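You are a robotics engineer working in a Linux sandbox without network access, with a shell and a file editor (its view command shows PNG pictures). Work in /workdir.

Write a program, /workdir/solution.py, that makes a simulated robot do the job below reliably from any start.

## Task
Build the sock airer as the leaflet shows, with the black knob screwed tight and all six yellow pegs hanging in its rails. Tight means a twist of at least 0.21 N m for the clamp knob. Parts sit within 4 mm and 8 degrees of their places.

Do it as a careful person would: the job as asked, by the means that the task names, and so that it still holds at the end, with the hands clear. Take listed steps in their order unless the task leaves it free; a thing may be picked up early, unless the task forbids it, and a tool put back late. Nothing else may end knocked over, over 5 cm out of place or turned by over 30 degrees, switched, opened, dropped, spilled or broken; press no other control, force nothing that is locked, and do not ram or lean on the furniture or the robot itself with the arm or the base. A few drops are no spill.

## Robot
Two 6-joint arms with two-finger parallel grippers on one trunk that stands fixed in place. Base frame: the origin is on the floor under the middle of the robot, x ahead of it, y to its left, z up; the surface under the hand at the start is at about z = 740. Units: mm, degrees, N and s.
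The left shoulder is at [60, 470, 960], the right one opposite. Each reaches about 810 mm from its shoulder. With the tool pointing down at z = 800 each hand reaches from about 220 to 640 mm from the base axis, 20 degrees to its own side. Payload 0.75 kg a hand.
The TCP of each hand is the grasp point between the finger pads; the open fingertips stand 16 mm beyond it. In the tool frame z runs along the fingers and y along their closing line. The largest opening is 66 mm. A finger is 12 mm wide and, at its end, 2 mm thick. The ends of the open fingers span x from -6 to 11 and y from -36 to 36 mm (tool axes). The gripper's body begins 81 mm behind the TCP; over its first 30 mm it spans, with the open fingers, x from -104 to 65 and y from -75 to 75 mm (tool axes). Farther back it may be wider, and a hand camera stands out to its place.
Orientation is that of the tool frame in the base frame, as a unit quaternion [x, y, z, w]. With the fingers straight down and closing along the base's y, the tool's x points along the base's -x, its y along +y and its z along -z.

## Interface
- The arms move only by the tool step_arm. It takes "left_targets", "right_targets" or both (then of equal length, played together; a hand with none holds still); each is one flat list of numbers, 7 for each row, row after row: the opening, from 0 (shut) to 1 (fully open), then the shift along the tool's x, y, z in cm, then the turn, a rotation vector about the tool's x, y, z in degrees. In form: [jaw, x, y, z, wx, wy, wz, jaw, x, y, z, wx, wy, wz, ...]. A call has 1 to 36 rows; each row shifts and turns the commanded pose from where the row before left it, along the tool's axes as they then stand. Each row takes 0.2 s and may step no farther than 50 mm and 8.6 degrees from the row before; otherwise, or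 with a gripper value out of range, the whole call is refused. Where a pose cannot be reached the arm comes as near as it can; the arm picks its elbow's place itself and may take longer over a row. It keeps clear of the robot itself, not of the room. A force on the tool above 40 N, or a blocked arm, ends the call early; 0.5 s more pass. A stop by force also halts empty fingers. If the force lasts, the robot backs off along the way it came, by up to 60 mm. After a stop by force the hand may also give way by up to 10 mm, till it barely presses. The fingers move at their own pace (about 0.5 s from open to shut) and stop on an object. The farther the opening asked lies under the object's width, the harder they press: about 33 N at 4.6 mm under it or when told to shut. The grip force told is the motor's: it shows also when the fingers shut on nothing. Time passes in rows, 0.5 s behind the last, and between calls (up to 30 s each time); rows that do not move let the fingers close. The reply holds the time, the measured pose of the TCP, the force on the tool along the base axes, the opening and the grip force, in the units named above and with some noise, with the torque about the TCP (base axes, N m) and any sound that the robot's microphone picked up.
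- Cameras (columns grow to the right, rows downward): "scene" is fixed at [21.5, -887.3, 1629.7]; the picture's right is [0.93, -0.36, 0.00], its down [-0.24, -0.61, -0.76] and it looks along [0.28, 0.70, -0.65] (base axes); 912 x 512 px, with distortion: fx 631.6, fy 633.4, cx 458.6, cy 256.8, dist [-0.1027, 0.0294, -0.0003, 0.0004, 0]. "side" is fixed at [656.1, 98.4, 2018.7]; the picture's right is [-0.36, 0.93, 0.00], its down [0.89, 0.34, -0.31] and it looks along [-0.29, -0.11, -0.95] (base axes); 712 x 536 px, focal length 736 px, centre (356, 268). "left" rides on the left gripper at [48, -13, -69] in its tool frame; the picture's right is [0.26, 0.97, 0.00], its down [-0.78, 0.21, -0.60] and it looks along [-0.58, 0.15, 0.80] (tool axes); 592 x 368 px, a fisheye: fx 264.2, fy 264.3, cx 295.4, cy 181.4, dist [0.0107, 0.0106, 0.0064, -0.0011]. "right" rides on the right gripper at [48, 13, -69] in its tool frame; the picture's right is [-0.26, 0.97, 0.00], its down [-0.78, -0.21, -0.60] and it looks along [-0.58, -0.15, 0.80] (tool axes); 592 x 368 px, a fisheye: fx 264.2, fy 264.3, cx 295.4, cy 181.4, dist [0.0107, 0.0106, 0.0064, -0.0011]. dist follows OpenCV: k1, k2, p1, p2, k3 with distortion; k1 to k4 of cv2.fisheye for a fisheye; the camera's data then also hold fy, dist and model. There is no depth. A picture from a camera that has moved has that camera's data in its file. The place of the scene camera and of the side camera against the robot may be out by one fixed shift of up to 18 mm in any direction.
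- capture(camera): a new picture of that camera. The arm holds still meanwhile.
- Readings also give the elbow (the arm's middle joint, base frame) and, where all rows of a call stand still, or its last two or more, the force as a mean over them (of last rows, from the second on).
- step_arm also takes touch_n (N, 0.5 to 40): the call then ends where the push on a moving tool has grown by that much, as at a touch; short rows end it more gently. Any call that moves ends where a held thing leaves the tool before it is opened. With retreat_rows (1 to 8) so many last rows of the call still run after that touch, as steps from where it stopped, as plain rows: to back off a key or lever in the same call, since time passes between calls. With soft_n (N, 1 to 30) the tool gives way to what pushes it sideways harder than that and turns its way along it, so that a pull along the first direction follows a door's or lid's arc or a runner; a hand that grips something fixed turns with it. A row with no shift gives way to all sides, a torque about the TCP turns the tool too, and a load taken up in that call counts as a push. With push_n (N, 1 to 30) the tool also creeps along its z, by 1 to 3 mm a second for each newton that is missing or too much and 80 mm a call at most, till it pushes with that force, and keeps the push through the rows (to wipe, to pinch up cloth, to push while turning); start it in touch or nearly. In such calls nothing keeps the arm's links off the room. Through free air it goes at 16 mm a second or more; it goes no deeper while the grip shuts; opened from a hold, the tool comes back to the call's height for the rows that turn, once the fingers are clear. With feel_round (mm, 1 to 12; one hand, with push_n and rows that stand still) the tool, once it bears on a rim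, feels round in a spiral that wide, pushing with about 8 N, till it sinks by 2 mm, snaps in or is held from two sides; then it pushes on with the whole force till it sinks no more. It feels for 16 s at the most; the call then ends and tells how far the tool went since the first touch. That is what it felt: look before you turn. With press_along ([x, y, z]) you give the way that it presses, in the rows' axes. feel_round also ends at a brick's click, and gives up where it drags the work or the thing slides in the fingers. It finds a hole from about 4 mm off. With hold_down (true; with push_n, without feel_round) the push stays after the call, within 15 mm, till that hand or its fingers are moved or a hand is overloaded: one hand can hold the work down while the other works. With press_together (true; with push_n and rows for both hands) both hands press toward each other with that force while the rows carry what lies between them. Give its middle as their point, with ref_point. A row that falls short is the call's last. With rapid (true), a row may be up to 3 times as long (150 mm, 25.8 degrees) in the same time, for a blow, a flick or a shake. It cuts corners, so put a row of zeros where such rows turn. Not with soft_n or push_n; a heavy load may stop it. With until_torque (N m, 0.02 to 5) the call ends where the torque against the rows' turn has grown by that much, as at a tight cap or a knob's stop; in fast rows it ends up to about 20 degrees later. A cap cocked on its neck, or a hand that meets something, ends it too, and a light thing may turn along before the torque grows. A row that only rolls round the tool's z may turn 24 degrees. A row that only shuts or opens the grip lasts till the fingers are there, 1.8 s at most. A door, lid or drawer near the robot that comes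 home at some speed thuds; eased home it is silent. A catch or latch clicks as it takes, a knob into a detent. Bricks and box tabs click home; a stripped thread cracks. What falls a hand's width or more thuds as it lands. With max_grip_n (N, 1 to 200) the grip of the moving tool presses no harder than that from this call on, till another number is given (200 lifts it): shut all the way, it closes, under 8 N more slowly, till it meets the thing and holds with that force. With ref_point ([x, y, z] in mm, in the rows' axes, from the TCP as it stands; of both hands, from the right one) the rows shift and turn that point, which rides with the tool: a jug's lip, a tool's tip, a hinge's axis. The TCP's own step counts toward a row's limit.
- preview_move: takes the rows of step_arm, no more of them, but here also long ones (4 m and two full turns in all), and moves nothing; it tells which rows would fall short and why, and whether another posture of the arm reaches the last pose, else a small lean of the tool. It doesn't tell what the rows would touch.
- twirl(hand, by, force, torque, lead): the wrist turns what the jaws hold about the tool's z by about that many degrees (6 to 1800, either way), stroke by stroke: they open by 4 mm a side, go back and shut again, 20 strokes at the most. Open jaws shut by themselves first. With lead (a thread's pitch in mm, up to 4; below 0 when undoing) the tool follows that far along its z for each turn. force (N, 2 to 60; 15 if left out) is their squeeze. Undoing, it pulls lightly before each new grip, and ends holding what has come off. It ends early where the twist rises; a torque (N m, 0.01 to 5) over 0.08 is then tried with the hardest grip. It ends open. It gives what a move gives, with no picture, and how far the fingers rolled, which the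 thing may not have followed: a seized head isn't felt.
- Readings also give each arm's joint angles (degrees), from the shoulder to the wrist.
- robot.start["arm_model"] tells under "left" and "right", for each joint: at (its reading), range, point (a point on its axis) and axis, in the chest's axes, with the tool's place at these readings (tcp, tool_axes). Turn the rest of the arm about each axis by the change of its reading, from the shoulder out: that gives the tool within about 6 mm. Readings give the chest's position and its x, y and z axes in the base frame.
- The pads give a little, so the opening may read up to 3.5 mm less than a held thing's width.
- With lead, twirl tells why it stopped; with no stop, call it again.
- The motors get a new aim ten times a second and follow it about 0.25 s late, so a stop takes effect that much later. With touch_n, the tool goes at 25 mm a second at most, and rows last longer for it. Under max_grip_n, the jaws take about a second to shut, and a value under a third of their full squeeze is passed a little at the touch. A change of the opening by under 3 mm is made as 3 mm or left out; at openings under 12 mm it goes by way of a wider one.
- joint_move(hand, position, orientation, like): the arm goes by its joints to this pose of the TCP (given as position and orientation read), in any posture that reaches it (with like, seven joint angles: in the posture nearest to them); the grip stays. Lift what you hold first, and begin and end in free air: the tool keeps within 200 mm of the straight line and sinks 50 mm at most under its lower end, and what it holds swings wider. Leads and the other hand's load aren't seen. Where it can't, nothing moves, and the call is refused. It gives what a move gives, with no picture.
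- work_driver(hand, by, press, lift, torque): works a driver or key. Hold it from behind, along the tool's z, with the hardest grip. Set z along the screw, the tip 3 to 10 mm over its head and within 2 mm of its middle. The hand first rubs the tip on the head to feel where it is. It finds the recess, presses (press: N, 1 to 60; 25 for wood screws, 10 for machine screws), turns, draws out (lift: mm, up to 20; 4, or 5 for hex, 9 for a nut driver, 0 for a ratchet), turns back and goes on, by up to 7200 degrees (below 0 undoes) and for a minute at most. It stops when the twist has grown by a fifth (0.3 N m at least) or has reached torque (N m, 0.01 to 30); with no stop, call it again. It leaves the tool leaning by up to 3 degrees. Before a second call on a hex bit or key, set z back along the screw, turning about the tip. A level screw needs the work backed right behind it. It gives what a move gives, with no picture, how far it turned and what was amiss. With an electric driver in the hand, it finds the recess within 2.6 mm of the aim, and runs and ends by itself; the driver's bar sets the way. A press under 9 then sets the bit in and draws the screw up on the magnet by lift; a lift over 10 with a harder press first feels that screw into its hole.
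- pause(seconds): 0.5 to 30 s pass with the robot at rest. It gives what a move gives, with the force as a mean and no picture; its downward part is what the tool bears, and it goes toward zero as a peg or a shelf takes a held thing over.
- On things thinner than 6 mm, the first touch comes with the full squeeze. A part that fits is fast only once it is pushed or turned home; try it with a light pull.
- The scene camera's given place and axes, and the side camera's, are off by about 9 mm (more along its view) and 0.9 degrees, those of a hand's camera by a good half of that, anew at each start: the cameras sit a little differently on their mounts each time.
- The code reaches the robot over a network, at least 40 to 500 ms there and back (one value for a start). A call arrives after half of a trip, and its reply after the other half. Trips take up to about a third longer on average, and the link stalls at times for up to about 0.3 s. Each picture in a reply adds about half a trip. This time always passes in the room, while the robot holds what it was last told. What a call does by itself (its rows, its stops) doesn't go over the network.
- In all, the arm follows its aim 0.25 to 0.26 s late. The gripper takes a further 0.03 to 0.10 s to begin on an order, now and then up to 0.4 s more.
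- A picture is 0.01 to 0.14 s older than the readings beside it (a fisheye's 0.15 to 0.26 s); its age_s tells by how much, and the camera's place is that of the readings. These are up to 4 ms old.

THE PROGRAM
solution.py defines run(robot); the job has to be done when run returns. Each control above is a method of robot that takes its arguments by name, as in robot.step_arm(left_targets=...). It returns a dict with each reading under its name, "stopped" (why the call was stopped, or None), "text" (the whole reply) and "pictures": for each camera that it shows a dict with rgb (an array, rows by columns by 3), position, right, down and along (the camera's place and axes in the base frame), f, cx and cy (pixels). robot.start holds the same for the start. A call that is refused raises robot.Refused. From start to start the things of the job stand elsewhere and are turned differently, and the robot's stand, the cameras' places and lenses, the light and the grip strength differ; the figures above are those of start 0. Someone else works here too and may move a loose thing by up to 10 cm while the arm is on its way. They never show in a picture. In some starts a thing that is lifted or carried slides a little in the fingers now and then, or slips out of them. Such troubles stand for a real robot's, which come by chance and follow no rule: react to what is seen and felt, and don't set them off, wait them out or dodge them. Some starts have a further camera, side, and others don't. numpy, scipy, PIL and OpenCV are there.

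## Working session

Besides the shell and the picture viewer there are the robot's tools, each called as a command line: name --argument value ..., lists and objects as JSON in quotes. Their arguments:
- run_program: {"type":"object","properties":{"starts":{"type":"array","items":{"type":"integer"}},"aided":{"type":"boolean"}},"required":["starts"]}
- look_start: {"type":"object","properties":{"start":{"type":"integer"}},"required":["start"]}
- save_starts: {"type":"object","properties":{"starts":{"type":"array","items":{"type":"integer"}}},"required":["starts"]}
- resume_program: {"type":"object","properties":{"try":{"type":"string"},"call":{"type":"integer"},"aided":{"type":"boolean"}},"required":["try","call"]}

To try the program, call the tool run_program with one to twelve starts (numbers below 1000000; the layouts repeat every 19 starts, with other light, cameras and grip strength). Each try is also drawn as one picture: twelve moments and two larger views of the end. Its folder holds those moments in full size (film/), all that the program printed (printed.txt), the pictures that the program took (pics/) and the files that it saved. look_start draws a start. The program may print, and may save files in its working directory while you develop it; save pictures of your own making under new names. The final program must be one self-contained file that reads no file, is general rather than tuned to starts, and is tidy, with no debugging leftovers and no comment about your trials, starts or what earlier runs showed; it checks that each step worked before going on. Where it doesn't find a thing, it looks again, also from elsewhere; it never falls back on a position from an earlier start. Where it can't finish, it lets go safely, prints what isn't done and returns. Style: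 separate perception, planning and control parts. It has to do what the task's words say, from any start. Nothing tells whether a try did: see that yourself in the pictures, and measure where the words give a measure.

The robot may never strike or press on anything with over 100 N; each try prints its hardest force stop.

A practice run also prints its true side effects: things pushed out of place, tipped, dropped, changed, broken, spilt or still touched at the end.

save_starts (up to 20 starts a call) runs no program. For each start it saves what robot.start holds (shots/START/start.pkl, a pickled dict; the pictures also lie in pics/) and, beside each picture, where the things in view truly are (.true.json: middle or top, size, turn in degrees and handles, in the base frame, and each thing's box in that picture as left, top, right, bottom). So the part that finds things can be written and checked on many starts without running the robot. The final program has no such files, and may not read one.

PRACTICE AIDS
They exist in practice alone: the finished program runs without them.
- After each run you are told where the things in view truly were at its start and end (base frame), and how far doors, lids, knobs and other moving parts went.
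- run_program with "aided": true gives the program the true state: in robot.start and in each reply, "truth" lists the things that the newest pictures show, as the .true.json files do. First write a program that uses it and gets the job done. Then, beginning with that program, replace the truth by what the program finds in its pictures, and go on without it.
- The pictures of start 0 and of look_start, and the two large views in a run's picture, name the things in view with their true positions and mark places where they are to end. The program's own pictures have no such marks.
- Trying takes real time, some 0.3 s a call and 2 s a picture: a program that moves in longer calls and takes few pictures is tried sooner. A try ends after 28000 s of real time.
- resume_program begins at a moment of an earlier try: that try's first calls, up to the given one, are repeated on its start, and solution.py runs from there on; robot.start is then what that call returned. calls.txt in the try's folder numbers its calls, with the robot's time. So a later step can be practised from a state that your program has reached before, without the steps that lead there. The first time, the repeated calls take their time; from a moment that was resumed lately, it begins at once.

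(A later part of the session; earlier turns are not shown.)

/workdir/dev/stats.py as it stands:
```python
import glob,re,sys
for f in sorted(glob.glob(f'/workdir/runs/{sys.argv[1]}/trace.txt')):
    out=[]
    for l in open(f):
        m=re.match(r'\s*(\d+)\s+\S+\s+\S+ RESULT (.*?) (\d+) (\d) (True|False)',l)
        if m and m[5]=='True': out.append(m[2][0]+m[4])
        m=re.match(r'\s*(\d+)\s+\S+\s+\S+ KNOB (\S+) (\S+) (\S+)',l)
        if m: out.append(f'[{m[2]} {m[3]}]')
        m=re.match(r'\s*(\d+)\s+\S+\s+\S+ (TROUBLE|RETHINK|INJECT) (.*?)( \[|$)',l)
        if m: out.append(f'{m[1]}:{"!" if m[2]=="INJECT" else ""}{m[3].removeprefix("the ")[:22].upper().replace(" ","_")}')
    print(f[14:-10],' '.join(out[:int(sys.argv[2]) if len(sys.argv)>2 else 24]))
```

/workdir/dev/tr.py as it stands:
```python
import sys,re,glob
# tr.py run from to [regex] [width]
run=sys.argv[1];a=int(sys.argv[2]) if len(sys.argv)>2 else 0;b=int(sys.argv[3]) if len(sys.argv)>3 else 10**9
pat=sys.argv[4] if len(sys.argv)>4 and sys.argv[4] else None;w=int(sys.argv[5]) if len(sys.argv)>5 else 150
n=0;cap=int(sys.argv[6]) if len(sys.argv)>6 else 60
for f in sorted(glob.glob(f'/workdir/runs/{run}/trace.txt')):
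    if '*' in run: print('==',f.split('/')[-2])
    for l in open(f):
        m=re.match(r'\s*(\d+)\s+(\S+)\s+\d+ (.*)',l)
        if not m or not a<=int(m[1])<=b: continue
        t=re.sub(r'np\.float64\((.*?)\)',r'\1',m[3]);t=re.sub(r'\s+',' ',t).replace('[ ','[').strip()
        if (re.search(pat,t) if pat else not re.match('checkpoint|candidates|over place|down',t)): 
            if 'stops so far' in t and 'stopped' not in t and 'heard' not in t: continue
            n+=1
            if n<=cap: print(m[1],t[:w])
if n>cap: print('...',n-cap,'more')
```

```bash
cd /workdir; export OMP_NUM_THREADS=1; cp solution.py dev/sol041.py; rm -rf /tmp/src_041; cp -r src /tmp/src_041; python dev/stats.py '041*' | cut -c1-260; python dev/tr.py 041_start90 0 1400 'TROUBLE|down |relay for post|load post|gripped post' 200 14
```

```text
041_start80 72:BASE_IS_NOT_WHERE_IT_W p0 h0 w0 r0 d0 k0 [0.33 0.08] p0 p0 p0 p1 p0 p0
041_start82 p0 h0 w0 r0 d0 k0 [0.29 -0.29] p0 p0 p0 p1 p0 508:PEG_CANNOT_BE_GRIPPED_ p0
041_start83 p0 h0 w0 r0 d0 k0 [0.34 0.54] p0 p0 p0 p0 p0 p3
041_start84 p0 h0 w0 r0 d0 k0 [0.37 0.43] p0 p0 p0 p0 478:PEG_LIES_DIFFERENTLY_ p0 p0
041_start85 p1 h0 w0 r0 d1 k0 [0.34 -0.02] p0 p0 p1 p1 p1 p2
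041_start86 p0 h0 w0 274:RED_RAIL_HAS_SLIPPED_O r0 d1 k0 [0.28 -0.52] p0 p1 p0 p0 p0 p0
041_start88 p0 h0 w0 r0 d0 k0 [0.45 0.11] p0 p1 p1 p3 p0 p0
041_start90 150:SOMETHING_LIES_UNDER_T p0 h0 w0 r0 d0 k4 [0.34 0.25] p0 p0 p0 p0 p0 p0
041_start94 p0 h0 w0 173:RED_RAIL_LIES_DIFFEREN 176:RED_RAIL_IS_NOT_WHERE_ r0 d3 k0 [0.33 0.18] p0 p0 p0 p0 p0 p0
60 down [1.9 -1.65 0.77 -0.31 -0.46 -0.05]
87 down [0.71 0.42 1.36 0.18 -0.23 -0.09]
103 down [1.21 1.19 0.24 0.33 -0.34 0.06]
118 down [-0.46 0.29 0.6 0.04 0.13 -0.32]
134 down [0.59 -1.42 3.64 -0.4 -0.27 0.15]
138 relay for post 1 [464.85 -134.72] 26.50 right [294. 84.]
144 gripped post 17.10 18 [0.55 1.38 2.02 -0.54 -0.12 0.36]
147 load post 0.62 [4.37 -0.1 9.3 -0.6 1.87 0.83]
150 down [-0.44 6.49 9.36 1.27 -0.08 0.26]
150 TROUBLE something lies under the post Trouble ['step', 'add_part', 'relay', 'put_down']
152 load post 0.60 [2.02 0.12 5.67 -0.13 2.13 -0. ]
154 load post 0.67 [0.15 0.13 0.93 -0.46 1.44 -0.02]
158 down [-3.35 2.69 3.65 0.5 0.44 0.53]
198 relay for post 1 [315.48 -185.54] 26.89 right [282. 78.]
... 8 more
```

View /workdir/runs/041_start86/film.png

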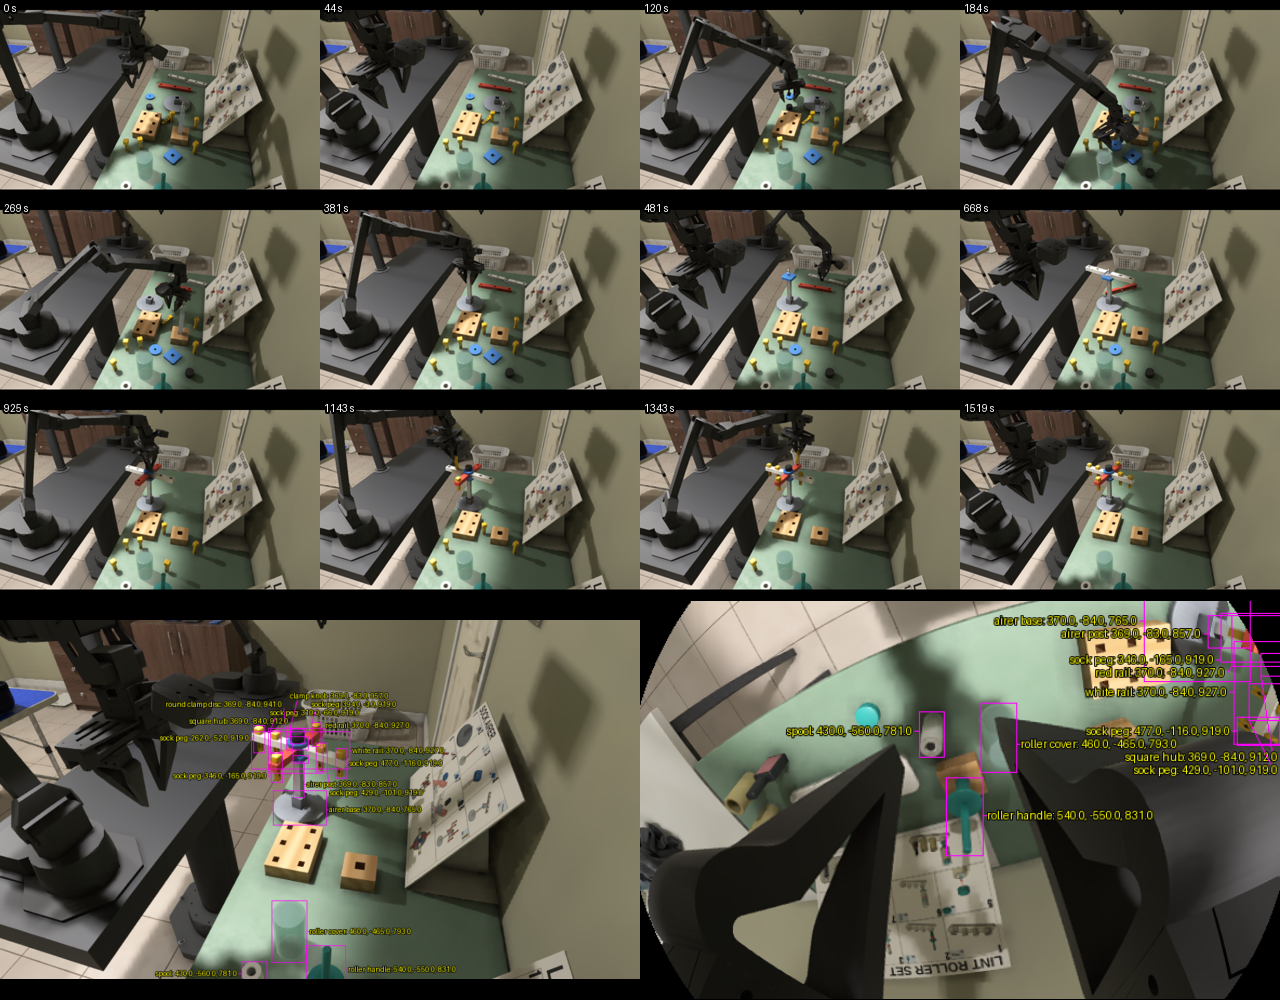

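```bash
cd /workdir && ls -la src dev | head -150 && wc -l src/*.py && cat dev/build.py
```

```text
dev:
total 19768
drwxr-xr-x  5 agent agent     4096 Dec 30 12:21 .
drwxr-xr-x 10 agent agent     4096 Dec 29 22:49 ..
-rw-r--r--  1 agent agent     3607 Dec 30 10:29 bars.py
-rw-r--r--  1 agent agent     1052 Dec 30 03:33 build.py
-rw-r--r--  1 agent agent     3148 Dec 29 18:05 bundle0.py
-rw-r--r--  1 agent agent  1003559 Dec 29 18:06 cal2.pkl
-rw-r--r--  1 agent agent    50714 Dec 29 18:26 cal7.pkl
-rw-r--r--  1 agent agent      553 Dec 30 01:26 calls.py
-rw-r--r--  1 agent agent 18402802 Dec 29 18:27 col.pkl
-rw-r--r--  1 agent agent     8946 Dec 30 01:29 e1.py
-rw-r--r--  1 agent agent      415 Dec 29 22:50 ed.py
-rw-r--r--  1 agent agent      421 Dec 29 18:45 ex10.py
-rw-r--r--  1 agent agent     1434 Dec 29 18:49 ex12.py
-rw-r--r--  1 agent agent      675 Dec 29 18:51 ex13.py
-rw-r--r--  1 agent agent     1611 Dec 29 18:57 ex14.py
-rw-r--r--  1 agent agent     1813 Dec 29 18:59 ex15.py
-rw-r--r--  1 agent agent     2390 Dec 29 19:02 ex16.py
-rw-r--r--  1 agent agent     2052 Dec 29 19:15 ex17.py
-rw-r--r--  1 agent agent     1220 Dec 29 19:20 ex18.py
-rw-r--r--  1 agent agent     2610 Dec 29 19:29 ex19.py
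-rw-r--r--  1 agent agent     1770 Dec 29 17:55 ex2.py
-rw-r--r--  1 agent agent     1122 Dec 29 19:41 ex20.py
-rw-r--r--  1 agent agent     2129 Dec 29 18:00 ex3.py
-rw-r--r--  1 agent agent      484 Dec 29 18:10 ex4.py
-rw-r--r--  1 agent agent     1754 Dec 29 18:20 ex6.py
-rw-r--r--  1 agent agent     2684 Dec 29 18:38 ex8.py
-rw-r--r--  1 agent agent     2469 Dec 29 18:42 ex9.py
-rw-r--r--  1 agent agent     1121 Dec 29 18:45 exA.py
-rw-r--r--  1 agent agent      668 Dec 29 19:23 exB.py
-rw-r--r--  1 agent agent      986 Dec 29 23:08 exC.py
-rw-r--r--  1 agent agent     1090 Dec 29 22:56 exD.py
-rw-r--r--  1 agent agent     1397 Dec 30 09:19 exDrop.py
-rw-r--r--  1 agent agent     1791 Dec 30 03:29 exK.py
-rw-r--r--  1 agent agent       15 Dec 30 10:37 exSteps.py
-rw-r--r--  1 agent agent     3116 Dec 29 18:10 exlib.py
-rw-r--r--  1 agent agent     1302 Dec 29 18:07 fing0.py
-rw-r--r--  1 agent agent     4011 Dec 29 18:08 fing1.py
-rw-r--r--  1 agent agent     5327 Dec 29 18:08 fing2.py
-rw-r--r--  1 agent agent     3335 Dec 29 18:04 fit0.py
-rw-r--r--  1 agent agent     2108 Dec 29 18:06 kin0.py
-rw-r--r--  1 agent agent     1224 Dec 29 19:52 layouts.py
-rw-r--r--  1 agent agent     7293 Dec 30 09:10 lib.py
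-rw-r--r--  1 agent agent      371 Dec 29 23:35 logs.py
-rw-r--r--  1 agent agent     4504 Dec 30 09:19 rec.py
-rw-r--r--  1 agent agent      240 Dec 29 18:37 show.py
-rw-r--r--  1 agent agent     3128 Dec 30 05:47 sim.py
-rw-r--r--  1 agent agent   139724 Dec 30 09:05 sol038.py
-rw-r--r--  1 agent agent   149422 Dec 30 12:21 sol041.py
drwxr-xr-x  2 agent agent     4096 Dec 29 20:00 src_ctx3
drwxr-xr-x  2 agent agent     4096 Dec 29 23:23 src_ctx5
drwxr-xr-x  2 agent agent     4096 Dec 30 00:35 src_ctx6
-rw-r--r--  1 agent agent      665 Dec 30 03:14 stats.py
-rw-r--r--  1 agent agent     2764 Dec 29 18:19 survey_pick.py
-rw-r--r--  1 agent agent      692 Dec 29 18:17 t1.py
-rw-r--r--  1 agent agent      687 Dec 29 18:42 t10.py
-rw-r--r--  1 agent agent      301 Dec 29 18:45 t11.py
-rw-r--r--  1 agent agent     1053 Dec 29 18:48 t12.py
-rw-r--r--  1 agent agent     1038 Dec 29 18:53 t13.py
-rw-r--r--  1 agent agent      920 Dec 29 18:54 t14.py
-rw-r--r--  1 agent agent      965 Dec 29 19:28 t15.py
-rw-r--r--  1 agent agent      892 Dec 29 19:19 t16.py
-rw-r--r--  1 agent agent      711 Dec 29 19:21 t17.py
-rw-r--r--  1 agent agent      902 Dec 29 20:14 t18.py
-rw-r--r--  1 agent agent      948 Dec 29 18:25 t2.py
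-rw-r--r--  1 agent agent      695 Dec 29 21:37 t20.py
-rw-r--r--  1 agent agent      604 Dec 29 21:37 t21.py
-rw-r--r--  1 agent agent      807 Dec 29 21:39 t22.py
-rw-r--r--  1 agent agent      363 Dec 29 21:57 t23.py
-rw-r--r--  1 agent agent     1886 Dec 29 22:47 t24.py
-rw-r--r--  1 agent agent      698 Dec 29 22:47 t25.py
-rw-r--r--  1 agent agent      499 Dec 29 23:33 t26.py
-rw-r--r--  1 agent agent     1597 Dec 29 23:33 t27.py
-rw-r--r--  1 agent agent      437 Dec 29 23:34 t28.py
-rw-r--r--  1 agent agent      688 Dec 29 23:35 t29.py
-rw-r--r--  1 agent agent     1069 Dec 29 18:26 t3.py
-rw-r--r--  1 agent agent      631 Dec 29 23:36 t30.py
-rw-r--r--  1 agent agent      293 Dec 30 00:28 t31.py
-rw-r--r--  1 agent agent     1056 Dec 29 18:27 t4.py
-rw-r--r--  1 agent agent      523 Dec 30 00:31 t40.py
-rw-r--r--  1 agent agent      751 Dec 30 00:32 t41.py
-rw-r--r--  1 agent agent     1116 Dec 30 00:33 t42.py
-rw-r--r--  1 agent agent      729 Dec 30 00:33 t43.py
-rw-r--r--  1 agent agent      781 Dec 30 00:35 t44.py
-rw-r--r--  1 agent agent      904 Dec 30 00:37 t45.py
-rw-r--r--  1 agent agent      565 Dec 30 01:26 t46.py
-rw-r--r--  1 agent agent     1269 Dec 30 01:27 t47.py
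-rw-r--r--  1 agent agent     1044 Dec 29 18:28 t5.py
-rw-r--r--  1 agent agent      535 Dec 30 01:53 t50.py
-rw-r--r--  1 agent agent     1006 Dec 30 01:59 t51.py
-rw-r--r--  1 agent agent      711 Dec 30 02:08 t52.py
-rw-r--r--  1 agent agent      504 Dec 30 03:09 t53.py
-rw-r--r--  1 agent agent      830 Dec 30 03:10 t54.py
-rw-r--r--  1 agent agent     1129 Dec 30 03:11 t55.py
-rw-r--r--  1 agent agent      825 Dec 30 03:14 t56.py
-rw-r--r--  1 agent agent      920 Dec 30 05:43 t57.py
-rw-r--r--  1 agent agent      842 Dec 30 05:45 t58.py
-rw-r--r--  1 agent agent     1688 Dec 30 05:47 t59.py
-rw-r--r--  1 agent agent      702 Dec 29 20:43 t6.py
-rw-r--r--  1 agent agent      464 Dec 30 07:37 t60.py
-rw-r--r--  1 agent agent      906 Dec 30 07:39 t61.py
-rw-r--r--  1 agent agent      868 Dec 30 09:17 t62.py
-rw-r--r--  1 agent agent      989 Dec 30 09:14 t63.py
-rw-r--r--  1 agent agent      774 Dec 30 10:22 t64.py
-rw-r--r--  1 agent agent      609 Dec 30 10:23 t65.py
-rw-r--r--  1 agent agent     2706 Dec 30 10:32 t66.py
-rw-r--r--  1 agent agent      768 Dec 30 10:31 t67.py
-rw-r--r--  1 agent agent      715 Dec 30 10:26 t68.py
-rw-r--r--  1 agent agent      627 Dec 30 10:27 t69.py
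-rw-r--r--  1 agent agent      620 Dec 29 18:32 t7.py
-rw-r--r--  1 agent agent     1113 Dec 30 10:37 t70.py
-rw-r--r--  1 agent agent     1077 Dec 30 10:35 t71.py
-rw-r--r--  1 agent agent      960 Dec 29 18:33 t8.py
-rw-r--r--  1 agent agent      635 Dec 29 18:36 t9.py
-rw-r--r--  1 agent agent      660 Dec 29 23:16 taps.py
-rw-r--r--  1 agent agent      945 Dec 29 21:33 tr.py
-rw-r--r--  1 agent agent     8436 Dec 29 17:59 vis0.py

src:
total 176
drwxr-xr-x  2 agent agent  4096 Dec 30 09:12 .
drwxr-xr-x 10 agent agent  4096 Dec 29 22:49 ..
-rw-r--r--  1 agent agent  6250 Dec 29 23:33 a_geometry.py
-rw-r--r--  1 agent agent 13747 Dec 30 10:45 b_models.py
-rw-r--r--  1 agent agent 15612 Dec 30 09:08 c_vision.py
-rw-r--r--  1 agent agent 22900 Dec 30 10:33 d_finding.py
-rw-r--r--  1 agent agent  9148 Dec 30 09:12 d_watching.py
-rw-r--r--  1 agent agent  8322 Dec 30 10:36 e_planning.py
-rw-r--r--  1 agent agent  7648 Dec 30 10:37 e_world.py
-rw-r--r--  1 agent agent 16851 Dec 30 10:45 f_grasps.py
-rw-r--r--  1 agent agent  9655 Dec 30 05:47 g_control.py
-rw-r--r--  1 agent agent  8589 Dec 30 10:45 h_skills.py
-rw-r--r--  1 agent agent 11966 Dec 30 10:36 i_seating.py
-rw-r--r--  1 agent agent 13756 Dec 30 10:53 j_job.py
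   174 src/a_geometry.py
   307 src/b_models.py
   290 src/c_vision.py
   398 src/d_finding.py
   180 src/d_watching.py
   168 src/e_planning.py
   158 src/e_world.py
   295 src/f_grasps.py
   187 src/g_control.py
   204 src/h_skills.py
   246 src/i_seating.py
   284 src/j_job.py
  2891 total
"""build.py dev [run call] [extra.py] | final"""
import sys,glob,re
src=''.join(open(f).read() for f in sorted(glob.glob('/workdir/src/*.py')))
if sys.argv[1]=='final':
    src=''.join(l for l in src.splitlines(True) if not re.match(r'\s*(TRACE|CHECK)\(',l))
    open('/workdir/solution.py','w').write(src)
else:
    a=sys.argv[2:];extra=open(a.pop()).read() if a and a[-1].endswith('.py') else ''
    cp=repr(f'/workdir/runs/{a[0]}/cp{a[1]}.pkl') if a else None
    open('/workdir/solution.py','w').write(src+open('/workdir/dev/rec.py').read()+f'''
def main(job):
    job.build(); job.clear_hands()
    print("Not done: " + ", ".join(job.undone()) if job.undone() else "The airer is built.")
{extra}
def run(robot):
    import resource
    r = Recorder(robot, {a[1] if a else 0})
    try: main(RESTORE({cp}) if {cp} else Job(r))
    except Exception: print(_tb.format_exc()[-700:]); TRACE(_tb.format_exc())
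    finally: r.save(); print("cpu", round(_tm.process_time()), "MB", resource.getrusage(0).ru_maxrss >> 10, "calls", r.calls, "t", r.time)
''')
```

```bash
cd /workdir && cat src/a_geometry.py src/b_models.py
```

```text
"""Builds the sock airer with two arms, guided by the two hand cameras.

Parts of this file: geometry and kinematics, models of the things, perception, planning,
control, and the job itself. Lengths are in mm, angles in degrees, poses are 4 x 4 matrices.
"""
import collections
import copy
import functools
import heapq
import itertools

import cv2
import numpy as np
from scipy import ndimage
from scipy.optimize import linear_sum_assignment
from scipy.spatial.transform import Rotation

# ======================================================================================
# Geometry and kinematics
# ======================================================================================

X, Y, Z = np.eye(3)
TABLE_Z = 740.0
SIDES = ("left", "right")


def shift(x=0.0, y=0.0, z=0.0):
    """Pure translation; the arguments may be arrays."""
    x, y, z = np.broadcast_arrays(x, y, z)
    pose = np.tile(np.eye(4), x.shape + (1, 1))
    pose[..., :3, 3] = np.stack([x, y, z], -1)
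    return pose


def turn(axis, degrees):
    """Pure rotation about "x", "y" or "z"; the angle may be an array."""
    angle = np.radians(degrees)
    i, j = {"x": (1, 2), "y": (2, 0), "z": (0, 1)}[axis]
    pose = np.tile(np.eye(4), np.shape(angle) + (1, 1))
    pose[..., i, i] = pose[..., j, j] = np.cos(angle)
    pose[..., j, i] = np.sin(angle)
    pose[..., i, j] = -np.sin(angle)
    return pose


def pose_of(rotation, position):
    pose = shift(*np.moveaxis(position, -1, 0))
    pose[..., :3, :3] = rotation
    return pose


def inverse(pose):
    result = np.zeros_like(pose)
    result[..., :3, :3] = np.swapaxes(pose[..., :3, :3], -1, -2)
    result[..., :3, 3:] = -result[..., :3, :3] @ pose[..., :3, 3:]
    result[..., 3, 3] = 1.0
    return result


def carry(pose, points):
    """Points (n x 3) as seen from outside the frame or frames `pose`."""
    return points @ np.swapaxes(pose[..., :3, :3], -1, -2) + pose[..., None, :3, 3]


def from_twist(twist):
    """Pose from a shift and a rotation vector."""
    return pose_of(Rotation.from_rotvec(twist[..., 3:], degrees=True).as_matrix(), twist[..., :3])


def to_twist(pose):
    rotation = Rotation.from_matrix(pose[..., :3, :3]).as_rotvec(degrees=True)
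    return np.concatenate([pose[..., :3, 3], rotation], -1)


def adjoint(pose):
    """Matrix that turns a twist in the frame `pose` into the same twist in the outer frame."""
    rotation = pose[:3, :3]
    lever = np.radians(np.cross(pose[:3, 3], rotation.T).T)
    return np.block([[rotation, lever], [np.zeros((3, 3)), rotation]])


def length(vectors):
    return np.linalg.norm(vectors, axis=-1)


def unit(vectors):
    return vectors / (length(vectors)[..., None] + 1e-12)


def heading(direction):
    return np.degrees(np.arctan2(direction[..., 1], direction[..., 0]))


def angle_between(a, b):
    return np.degrees(np.arccos(np.clip((unit(a) * unit(b)).sum(-1), -1, 1)))


def gap(a, b):
    """Distance and angle between two poses."""
    twist = to_twist(inverse(a) @ b)
    return length(twist[..., :3]), length(twist[..., 3:])


POINTING_DOWN = turn("y", 180)
SHOULDERS = {"left": np.array([60.0, 470.0, 960.0]), "right": np.array([60.0, -470.0, 960.0])}
MIRROR = np.array([-1, 1, 1, -1, 1, -1])
UPPER_ARM = (59.55, 300.0)
FOREARM = 300.0
WRIST_TO_TCP = 199.7
JOINT_LOW = np.array([-150.0, -70.0, 24.0, -120.0, 18.0, -168.0])
JOINT_HIGH = np.array([150.0, 66.0, 150.0, 120.0, 110.0, 168.0])


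def link_frames(shoulder, joints):
    """Frames of the elbow, the wrist and the tool for joint angles (... x 6)."""
    q = np.moveaxis(np.asarray(joints, float), -1, 0)
    elbow = (shift(*shoulder) @ turn("z", q[0]) @ turn("y", q[1])
             @ shift(UPPER_ARM[0], 0, UPPER_ARM[1]) @ turn("y", q[2] - 90))
    wrist = elbow @ shift(FOREARM) @ turn("x", q[3]) @ turn("y", q[4])
    return elbow, wrist, wrist @ turn("x", q[5]) @ shift(WRIST_TO_TCP) @ turn("y", 90)


def solve_joints(shoulder, tool):
    """Joint angles for tool poses, elbow up and wrist bent down; NaN where out of reach."""
    wrist = tool[..., :3, 3] - WRIST_TO_TCP * tool[..., :3, 2] - shoulder
    reach, upper = length(wrist), np.hypot(*UPPER_ARM)
    crook = np.degrees(np.arctan2(*UPPER_ARM))
    with np.errstate(invalid="ignore"):
        at_shoulder = np.arccos((upper ** 2 + reach ** 2 - FOREARM ** 2) / (2 * upper * reach))
        at_elbow = np.arccos((upper ** 2 + FOREARM ** 2 - reach ** 2) / (2 * upper * FOREARM))
    waist = np.degrees(np.arctan2(wrist[..., 1], wrist[..., 0]))
    lean = np.degrees(np.arctan2(length(wrist[..., :2]), wrist[..., 2]) - at_shoulder) - crook
    bend = 180 - np.degrees(at_elbow) + crook
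    m = turn("y", 90 - lean - bend) @ turn("z", -waist) @ tool @ turn("y", -90)
    hand = np.degrees([np.arctan2(m[..., 1, 0], -m[..., 2, 0]),
                       np.arccos(np.clip(m[..., 0, 0], -1, 1)),
                       np.arctan2(m[..., 0, 1], m[..., 0, 2])])
    return np.stack([waist, lean, bend, *hand], -1)


def joint_margin(joints):
    """Degrees to the nearest end of the working range; negative outside of it."""
    margin = np.minimum(joints - JOINT_LOW, JOINT_HIGH - joints).min(-1)
    return np.nan_to_num(margin, nan=-99.0)


class ArmModel:
    """Where an arm's tool and camera truly are for given joint readings.

    `errors` holds the joints' offsets (6), the shift of the shoulder (3) and the shift and
    turn of the camera on its mount (6).
    """

    def __init__(self, side):
        self.side = side
        self.errors = np.zeros(15)
        s = 1.0 if side == "left" else -1.0
        axes = np.array([[0.256 * s, 0.967, 0], [-0.776, 0.205 * s, -0.596], [-0.576, 0.153 * s, 0.803]])
        self.nominal_mount = pose_of(Rotation.from_matrix(axes.T).as_matrix(), [47.9, -12.7 * s, -69.0])

    def frames(self, joints):
        return link_frames(SHOULDERS[self.side] + self.errors[6:9], joints + self.errors[:6])

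    def tool(self, joints):
        return self.frames(joints)[2]

    def mount(self):
        return self.nominal_mount @ from_twist(self.errors[9:])

    def camera(self, joints):
        return self.tool(joints) @ self.mount()

    def joints(self, tool):
        return solve_joints(SHOULDERS[self.side] + self.errors[6:9], tool) - self.errors[:6]


# ======================================================================================
# Models of the things
# ======================================================================================

class Shape:
    """A thing's solids (boxes and upright drums) and sample points along its edges.

    Each edge sample has a direction and the normals of the two faces that meet there.
    """

    def __init__(self, colour, step=4.0):
        self.colour, self.step = colour, step
        self.solids = []
        self.edges = np.zeros((0, 4, 3))
        self.hollow = np.zeros(0, bool)

    def looks(self):
        """The colour names that pictures may give to it."""
        return {"wood": ("wood", "plain"), "plain": ("plain", "black"), "black": ("black", "plain"),
                "metal": ("plain", "black", "wood")}.get(self.colour, (self.colour,))

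    def _add(self, points, direction, first, second, hollow=False):
        samples = np.stack(np.broadcast_arrays(points, direction, first, second), 1)
        self.edges = np.concatenate([self.edges, samples])
        self.hollow = np.concatenate([self.hollow, np.full(len(samples), hollow)])

    def line(self, a, b, first, second, hollow=False, step=None):
        a, b = np.array(a, float), np.array(b, float)
        count = max(2, round(length(b - a) / (step or self.step)))
        along = (np.arange(count)[:, None] + 1) / (count + 1)
        self._add(a + (b - a) * along, unit(b - a), first, second, hollow)

    def rim(self, centre, hx, hy, facing, hollow=False, corner=0.0):
        """A level rectangle on a face that looks up (facing 1) or down (-1)."""
        out, step = (-1, 2.0) if hollow else (1, None)
        for s in (1, -1):
            for along, across in (((hx - corner) * X, s * hy * Y), ((hy - corner) * Y, s * hx * X)):
                self.line(centre + across - along, centre + across + along,
                          facing * Z, out * unit(across), hollow, step)

    def ring(self, radius, z, facing, hollow=False):
        angles = np.linspace(0, 2 * np.pi, max(16, round(6.3 * radius / self.step)), endpoint=False)
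        out = np.stack([np.cos(angles), np.sin(angles), 0 * angles], 1)
        self._add(out * radius + z * Z, np.cross(Z, out), facing * Z, -out if hollow else out, hollow)

    def uprights(self, hx, hy, z0, z1, x=0.0):
        for sx, sy in itertools.product((1, -1), repeat=2):
            self.line([x + sx * hx, sy * hy, z0], [x + sx * hx, sy * hy, z1], sx * X, sy * Y)

    def solid(self, hx, hy, z0, z1, x=0.0, is_round=False):
        self.solids.append((np.array([x, 0, (z0 + z1) / 2]), np.array([hx, hy, (z1 - z0) / 2]), is_round))

    def box(self, hx, hy, z0, z1, x=0.0, corner=0.0):
        self.solid(hx, hy, z0, z1, x)
        self.rim(np.array([x, 0, z1]), hx, hy, 1, corner=corner)
        self.rim(np.array([x, 0, z0]), hx, hy, -1, corner=corner)
        if corner < 4:
            self.uprights(hx - 0.2 * corner, hy - 0.2 * corner, z0, z1, x)

    def drum(self, radius, z0, z1):
        self.solid(radius, radius, z0, z1, is_round=True)
        self.ring(radius, z1, 1)
        self.ring(radius, z0, -1)

    def slot(self, x, y, hx, hy, z0, z1):
        """A rectangular hole through the thing."""
        self.rim(np.array([x, y, z1]), hx, hy, 1, hollow=True)
        self.rim(np.array([x, y, z0]), hx, hy, -1, hollow=True)

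    def corners(self):
        signs = np.array(list(itertools.product((-1, 1), repeat=3)))
        return np.concatenate([centre + half * signs for centre, half, _ in self.solids])

    def middle(self):
        return (self.corners.min(0) + self.corners.max(0)) / 2

    def radius(self):
        return length(self.corners - self.middle).max()

    def distance(self, points):
        """Signed distance of points, given in the shape's frame, from its surface."""
        nearest = np.full(points.shape[:-1], np.inf)
        for centre, half, is_round in self.solids:
            beyond = np.abs(points - centre) - half
            if is_round:
                beyond[..., 0], beyond[..., 1] = length((points - centre)[..., :2]) - half[0], -np.inf
            nearest = np.minimum(nearest, length(np.maximum(beyond, 0)) + np.minimum(beyond.max(-1), 0))
        return nearest

    def cloud(self, step, low, high):
        """Points of a regular grid whose distance from the surface lies between two bounds."""
        reach = np.floor((self.corners.max(0) - self.middle + max(high, 0)) / step)
        grid = np.stack(np.meshgrid(*(np.arange(-n, n + 1) * step for n in reach)), -1).reshape(-1, 3) + self.middle
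        distance = self.distance(grid)
        return grid[(distance >= low) & (distance <= high)]

    def outline_from(self, eye):
        """Edge samples, with the sides of the drums as they appear from `eye`."""
        sides = Shape(self.colour, self.step / 2)
        for centre, half, is_round in self.solids:
            distance = length(eye[:2] - centre[:2])
            if is_round and half[2] > 8 and distance > 1.5 * half[0]:
                towards = unit((eye - centre) * [1, 1, 0])
                cosine = half[0] / distance
                for s in (1, -1):
                    out = cosine * towards + s * np.sqrt(1 - cosine ** 2) * np.cross(Z, towards)
                    foot = centre + out * half[0]
                    sides.line(foot - Z * half[2], foot + Z * half[2], towards, -towards)
        return np.concatenate([self.edges, sides.edges]), np.concatenate([self.hollow, sides.hollow])


BASE_RADIUS, PLATE_TOP, SOCKET_TOP, POST_SEAT = 70.0, 14.0, 50.0, 16.0
POST_SHOULDER, SPIGOT_TOP, STUD_TOP = 150.0, 180.0, 202.0
HUB_HEIGHT, RAIL_HEIGHT, DISC_HEIGHT, KNOB_HEIGHT, PEG_STEM = 12.0, 18.0, 10.0, 22.0, 50.0
PEG_HOLES = {"white rail": (-112.3, -62.2, 62.2, 112.3), "red rail": (-85.2, 85.2)}


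def rail_shape(name, colour, half_length, bridge):
    rail = Shape(colour)
    arm = (half_length - 13.2) / 2
    for s in (1, -1):
        rail.box(arm, 12.45, 0, RAIL_HEIGHT, x=s * (13.2 + arm))
        for z, facing in zip(bridge, (-Z, Z)):
            rail.line([-13, s * 12.45, z], [13, s * 12.45, z], facing, s * Y)
    rail.solid(13.2, 12.45, *bridge)
    rail.slot(0, 0, 6.2, 6.2, *bridge)
    for x in PEG_HOLES[name]:
        rail.slot(x, 0, 6.4, 5.4, 0, RAIL_HEIGHT)
    return rail


def make_shapes():
    base = Shape("plain", 5.0)
    base.drum(BASE_RADIUS - 0.5, 1.9, PLATE_TOP)
    base.solid(16, 16, PLATE_TOP, SOCKET_TOP)
    base.rim(SOCKET_TOP * Z, 16, 16, 1, corner=2)
    base.rim(SOCKET_TOP * Z, 9.2, 9.2, 1, hollow=True)
    base.uprights(15.7, 15.7, 16, SOCKET_TOP - 2)

    post = Shape("metal", 3.0)
    post.box(8.9, 8.9, 0, POST_SHOULDER + 0.3)
    post.solid(5.9, 5.9, POST_SHOULDER, SPIGOT_TOP)
    post.uprights(5.9, 5.9, POST_SHOULDER, SPIGOT_TOP - 2)
    post.rim((SPIGOT_TOP - 1.7) * Z, 5.9, 5.9, 1)
    post.solid(4, 4, SPIGOT_TOP, STUD_TOP, is_round=True)
    post.ring(3.8, STUD_TOP, 1)

    hub = Shape("blue")
    hub.box(27, 27, 0, HUB_HEIGHT, corner=6)
    hub.slot(0, 0, 6.15, 6.15, 0, HUB_HEIGHT)

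    disc = Shape("blue", 3.0)
    disc.drum(24.7, 0, DISC_HEIGHT)
    disc.ring(4.7, DISC_HEIGHT, 1, hollow=True)
    disc.ring(4.7, 0, -1, hollow=True)

    knob = Shape("black", 2.5)
    knob.drum(15.2, 0, KNOB_HEIGHT)

    peg = Shape("yellow", 2.5)
    peg.solid(5.9, 4.95, 0, PEG_STEM)
    peg.uprights(5.9, 4.95, 0, PEG_STEM)
    peg.rim(0 * Z, 5.9, 4.95, -1)
    peg.box(9.95, 9, PEG_STEM, 64.3, corner=2)

    post_block = Shape("wood", 5.0)
    post_block.box(35, 35, 0, 40, corner=2)

    peg_block = Shape("wood", 6.0)
    peg_block.box(72, 48, 0, 36, corner=2)
    for x, y in itertools.product((-52, 0, 52), (-28, 28)):
        peg_block.rim(np.array([x, y, 36]), 6.5, 6.5, 1, hollow=True)

    cover = Shape("clear")
    cover.drum(27.5, 0, 106)

    return {"base": base, "post": post, "hub": hub, "disc": disc, "knob": knob, "peg": peg,
            "white rail": rail_shape("white rail", "plain", 127.2, (0, 9)),
            "red rail": rail_shape("red rail", "red", 100.0, (9, RAIL_HEIGHT)),
            "post block": post_block, "peg block": peg_block, "cover": cover}


SHAPES = make_shapes()
ON_SIDE, ON_END, UPSIDE_DOWN = turn("x", 90), turn("y", 90), turn("x", 180)
WAYS_TO_REST = {
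    "post": [np.eye(4), ON_SIDE],
    "hub": [np.eye(4), ON_SIDE],
    "white rail": [np.eye(4), ON_END, ON_END.T, ON_SIDE],
    "red rail": [np.eye(4), ON_END, ON_END.T, ON_SIDE],
    "disc": [np.eye(4), ON_SIDE],
    "knob": [np.eye(4), ON_SIDE],
    "peg": [np.eye(4), turn("x", 85.4), turn("y", 85.4), UPSIDE_DOWN],
}
TURN_SYMMETRY = {"base": 4, "post": 4, "hub": 4, "post block": 4, "disc": 24, "knob": 24, "cover": 24}


def resting_poses(kind):
    """The ways a thing can rest on the table, with its middle over the origin."""
    shape, poses = SHAPES[kind], []
    for attitude in WAYS_TO_REST.get(kind, [np.eye(4)]):
        x, y, _ = carry(attitude, shape.middle[None])[0]
        lowest = carry(attitude, shape.edges[:, 0])[:, 2].min() - (1.9 if kind == "base" else 0)
        poses.append(shift(-x, -y, TABLE_Z - lowest) @ attitude)
    return poses


def symmetries(kind):
    """The turns about its own axis that leave a thing looking the same."""
    return turn("z", np.arange(0, 360, 360 / TURN_SYMMETRY.get(kind, 2)))


class Thing:
    """One thing in the room, with its pose in the base frame.

    `support` tells how well the pictures bore it out when it was found. It `is_askew` if it lies on or against other
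    things. Where it cannot be gripped squarely, the closing fingers are left to turn it by `skew`.
    """

    def __init__(self, kind, pose):
        self.kind, self.shape, self.pose = kind, SHAPES[kind], pose
        self.support, self.is_askew, self.skew = 1.0, False, 0

    def pose_in_grip(self):
        return shift(*self.middle()) @ turn("z", self.skew) @ shift(*-self.middle()) @ self.pose

    def middle(self):
        return carry(self.pose, self.shape.middle[None])[0]

    def turned_over(self):
        """Its pose after half a turn about its own x axis."""
        return self.pose @ shift(*self.shape.middle) @ UPSIDE_DOWN @ shift(*-self.shape.middle)

    def lowest(self):
        return carry(self.pose, self.shape.edges[:, 0])[:, 2].min()

    def hulls(self):
        """For each solid, points whose convex hull is that solid."""
        for centre, half, is_round in self.shape.solids:
            flat = carry(turn("z", np.arange(0, 360, 30)), X[None])[:, 0] if is_round else [X + Y, X - Y, Y - X, -X - Y]
            yield carry(self.pose, centre + half * np.concatenate([np.array(flat) + Z, np.array(flat) - Z]))

    def around(self, point, radius):
        """A copy of the thing that has only the edges near a point."""
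        part, near = copy.copy(self), length(carry(self.pose, self.shape.edges[:, 0]) - point) < radius
        part.shape = copy.copy(self.shape)
        part.shape.edges, part.shape.hollow = self.shape.edges[near], self.shape.hollow[near]
        return part

    def distance(self, points):
        return self.shape.distance((points - self.pose[:3, 3]) @ self.pose[:3, :3])


def make_airer():
    """The parts in the leaflet's order, placed in the frame of the airer's base."""
    hub = POST_SEAT + POST_SHOULDER
    rails = {"white rail": shift(z=hub + HUB_HEIGHT), "red rail": shift(z=hub + HUB_HEIGHT) @ turn("z", 90)}
    disc = hub + HUB_HEIGHT + RAIL_HEIGHT
    stack = {"base": np.eye(4), "post": shift(z=POST_SEAT), "hub": shift(z=hub), **rails,
             "disc": shift(z=disc), "knob": shift(z=disc + DISC_HEIGHT)}
    pegs = [Thing("peg", pose @ shift(x, 0, RAIL_HEIGHT - PEG_STEM)) for name, pose in rails.items() for x in PEG_HOLES[name]]
    return [Thing(kind, pose) for kind, pose in stack.items()] + pegs


AIRER = make_airer()
KIT = [part.kind for part in AIRER]
POST, KNOB = KIT.index("post"), KIT.index("knob")
HOLDERS = [None, 0, 1, 1, 1, 1, 1, 3, 3, 3, 3, 4, 4]
# How far above its seat a part first meets its counterpart.
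ENTRY = {"post": 34, "hub": 52, "white rail": 40, "red rail": 31, "disc": 22, "knob": 12, "peg": 50}
PAD = np.array([3.8, 0.0, 11.0])
SQUARE, ROUND = turn("z", np.arange(0, 360, 90)), turn("z", np.arange(0, 360, 15))


def within_holder(index):
    """The pose of a part of the airer in the frame of the part that takes it."""
    return inverse(AIRER[HOLDERS[index]].pose) @ AIRER[index].pose


def finger_section(z, opening, inner, outer):
    """Corners of a cut through the finger on the tool's +y side."""
    back = 16 - z
    return [[x, opening / 2 + y, z] for x in (-1.5 - 0.352 * back, 9 + 0.2 * back) for y in (inner, outer)]


def finger_hulls(opening):
    """Convex pieces that together cover both fingers, in the tool frame."""
    blade = finger_section(16, opening, 0, 2) + finger_section(-35, opening, 4.8, 24)
    root = finger_section(-35, opening, 4, 38) + finger_section(-67, opening, 7, 38)
    return [np.array(piece) * [1, s, 1] for piece in (blade, root) for s in (1, -1)]


def finger_outline(opening, eye):
    """Points and directions of the fingers' edges that stand out as seen from `eye`."""
    edges = Shape("black", 2.0)
    for s in (1, -1):
        tip, knuckle = (np.array(finger_section(z, opening, 0.095 * (16 - z), 2 + 0.433 * (16 - z))) * [1, s, 1]
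                        for z in (12, -18))
        edges.line(tip[3], knuckle[3], Z, Z)
        if opening > 25 and opening / 2 - s * eye[1] > 12:
            edges.line(tip[0], tip[0] + 1.55 * (knuckle[0] - tip[0]), Z, Z)
            edges.line([-1, s * opening / 2, 16], [7, s * opening / 2, 16], Z, Z, step=1.3)
    return edges.edges[:, 0], edges.edges[:, 1]
```

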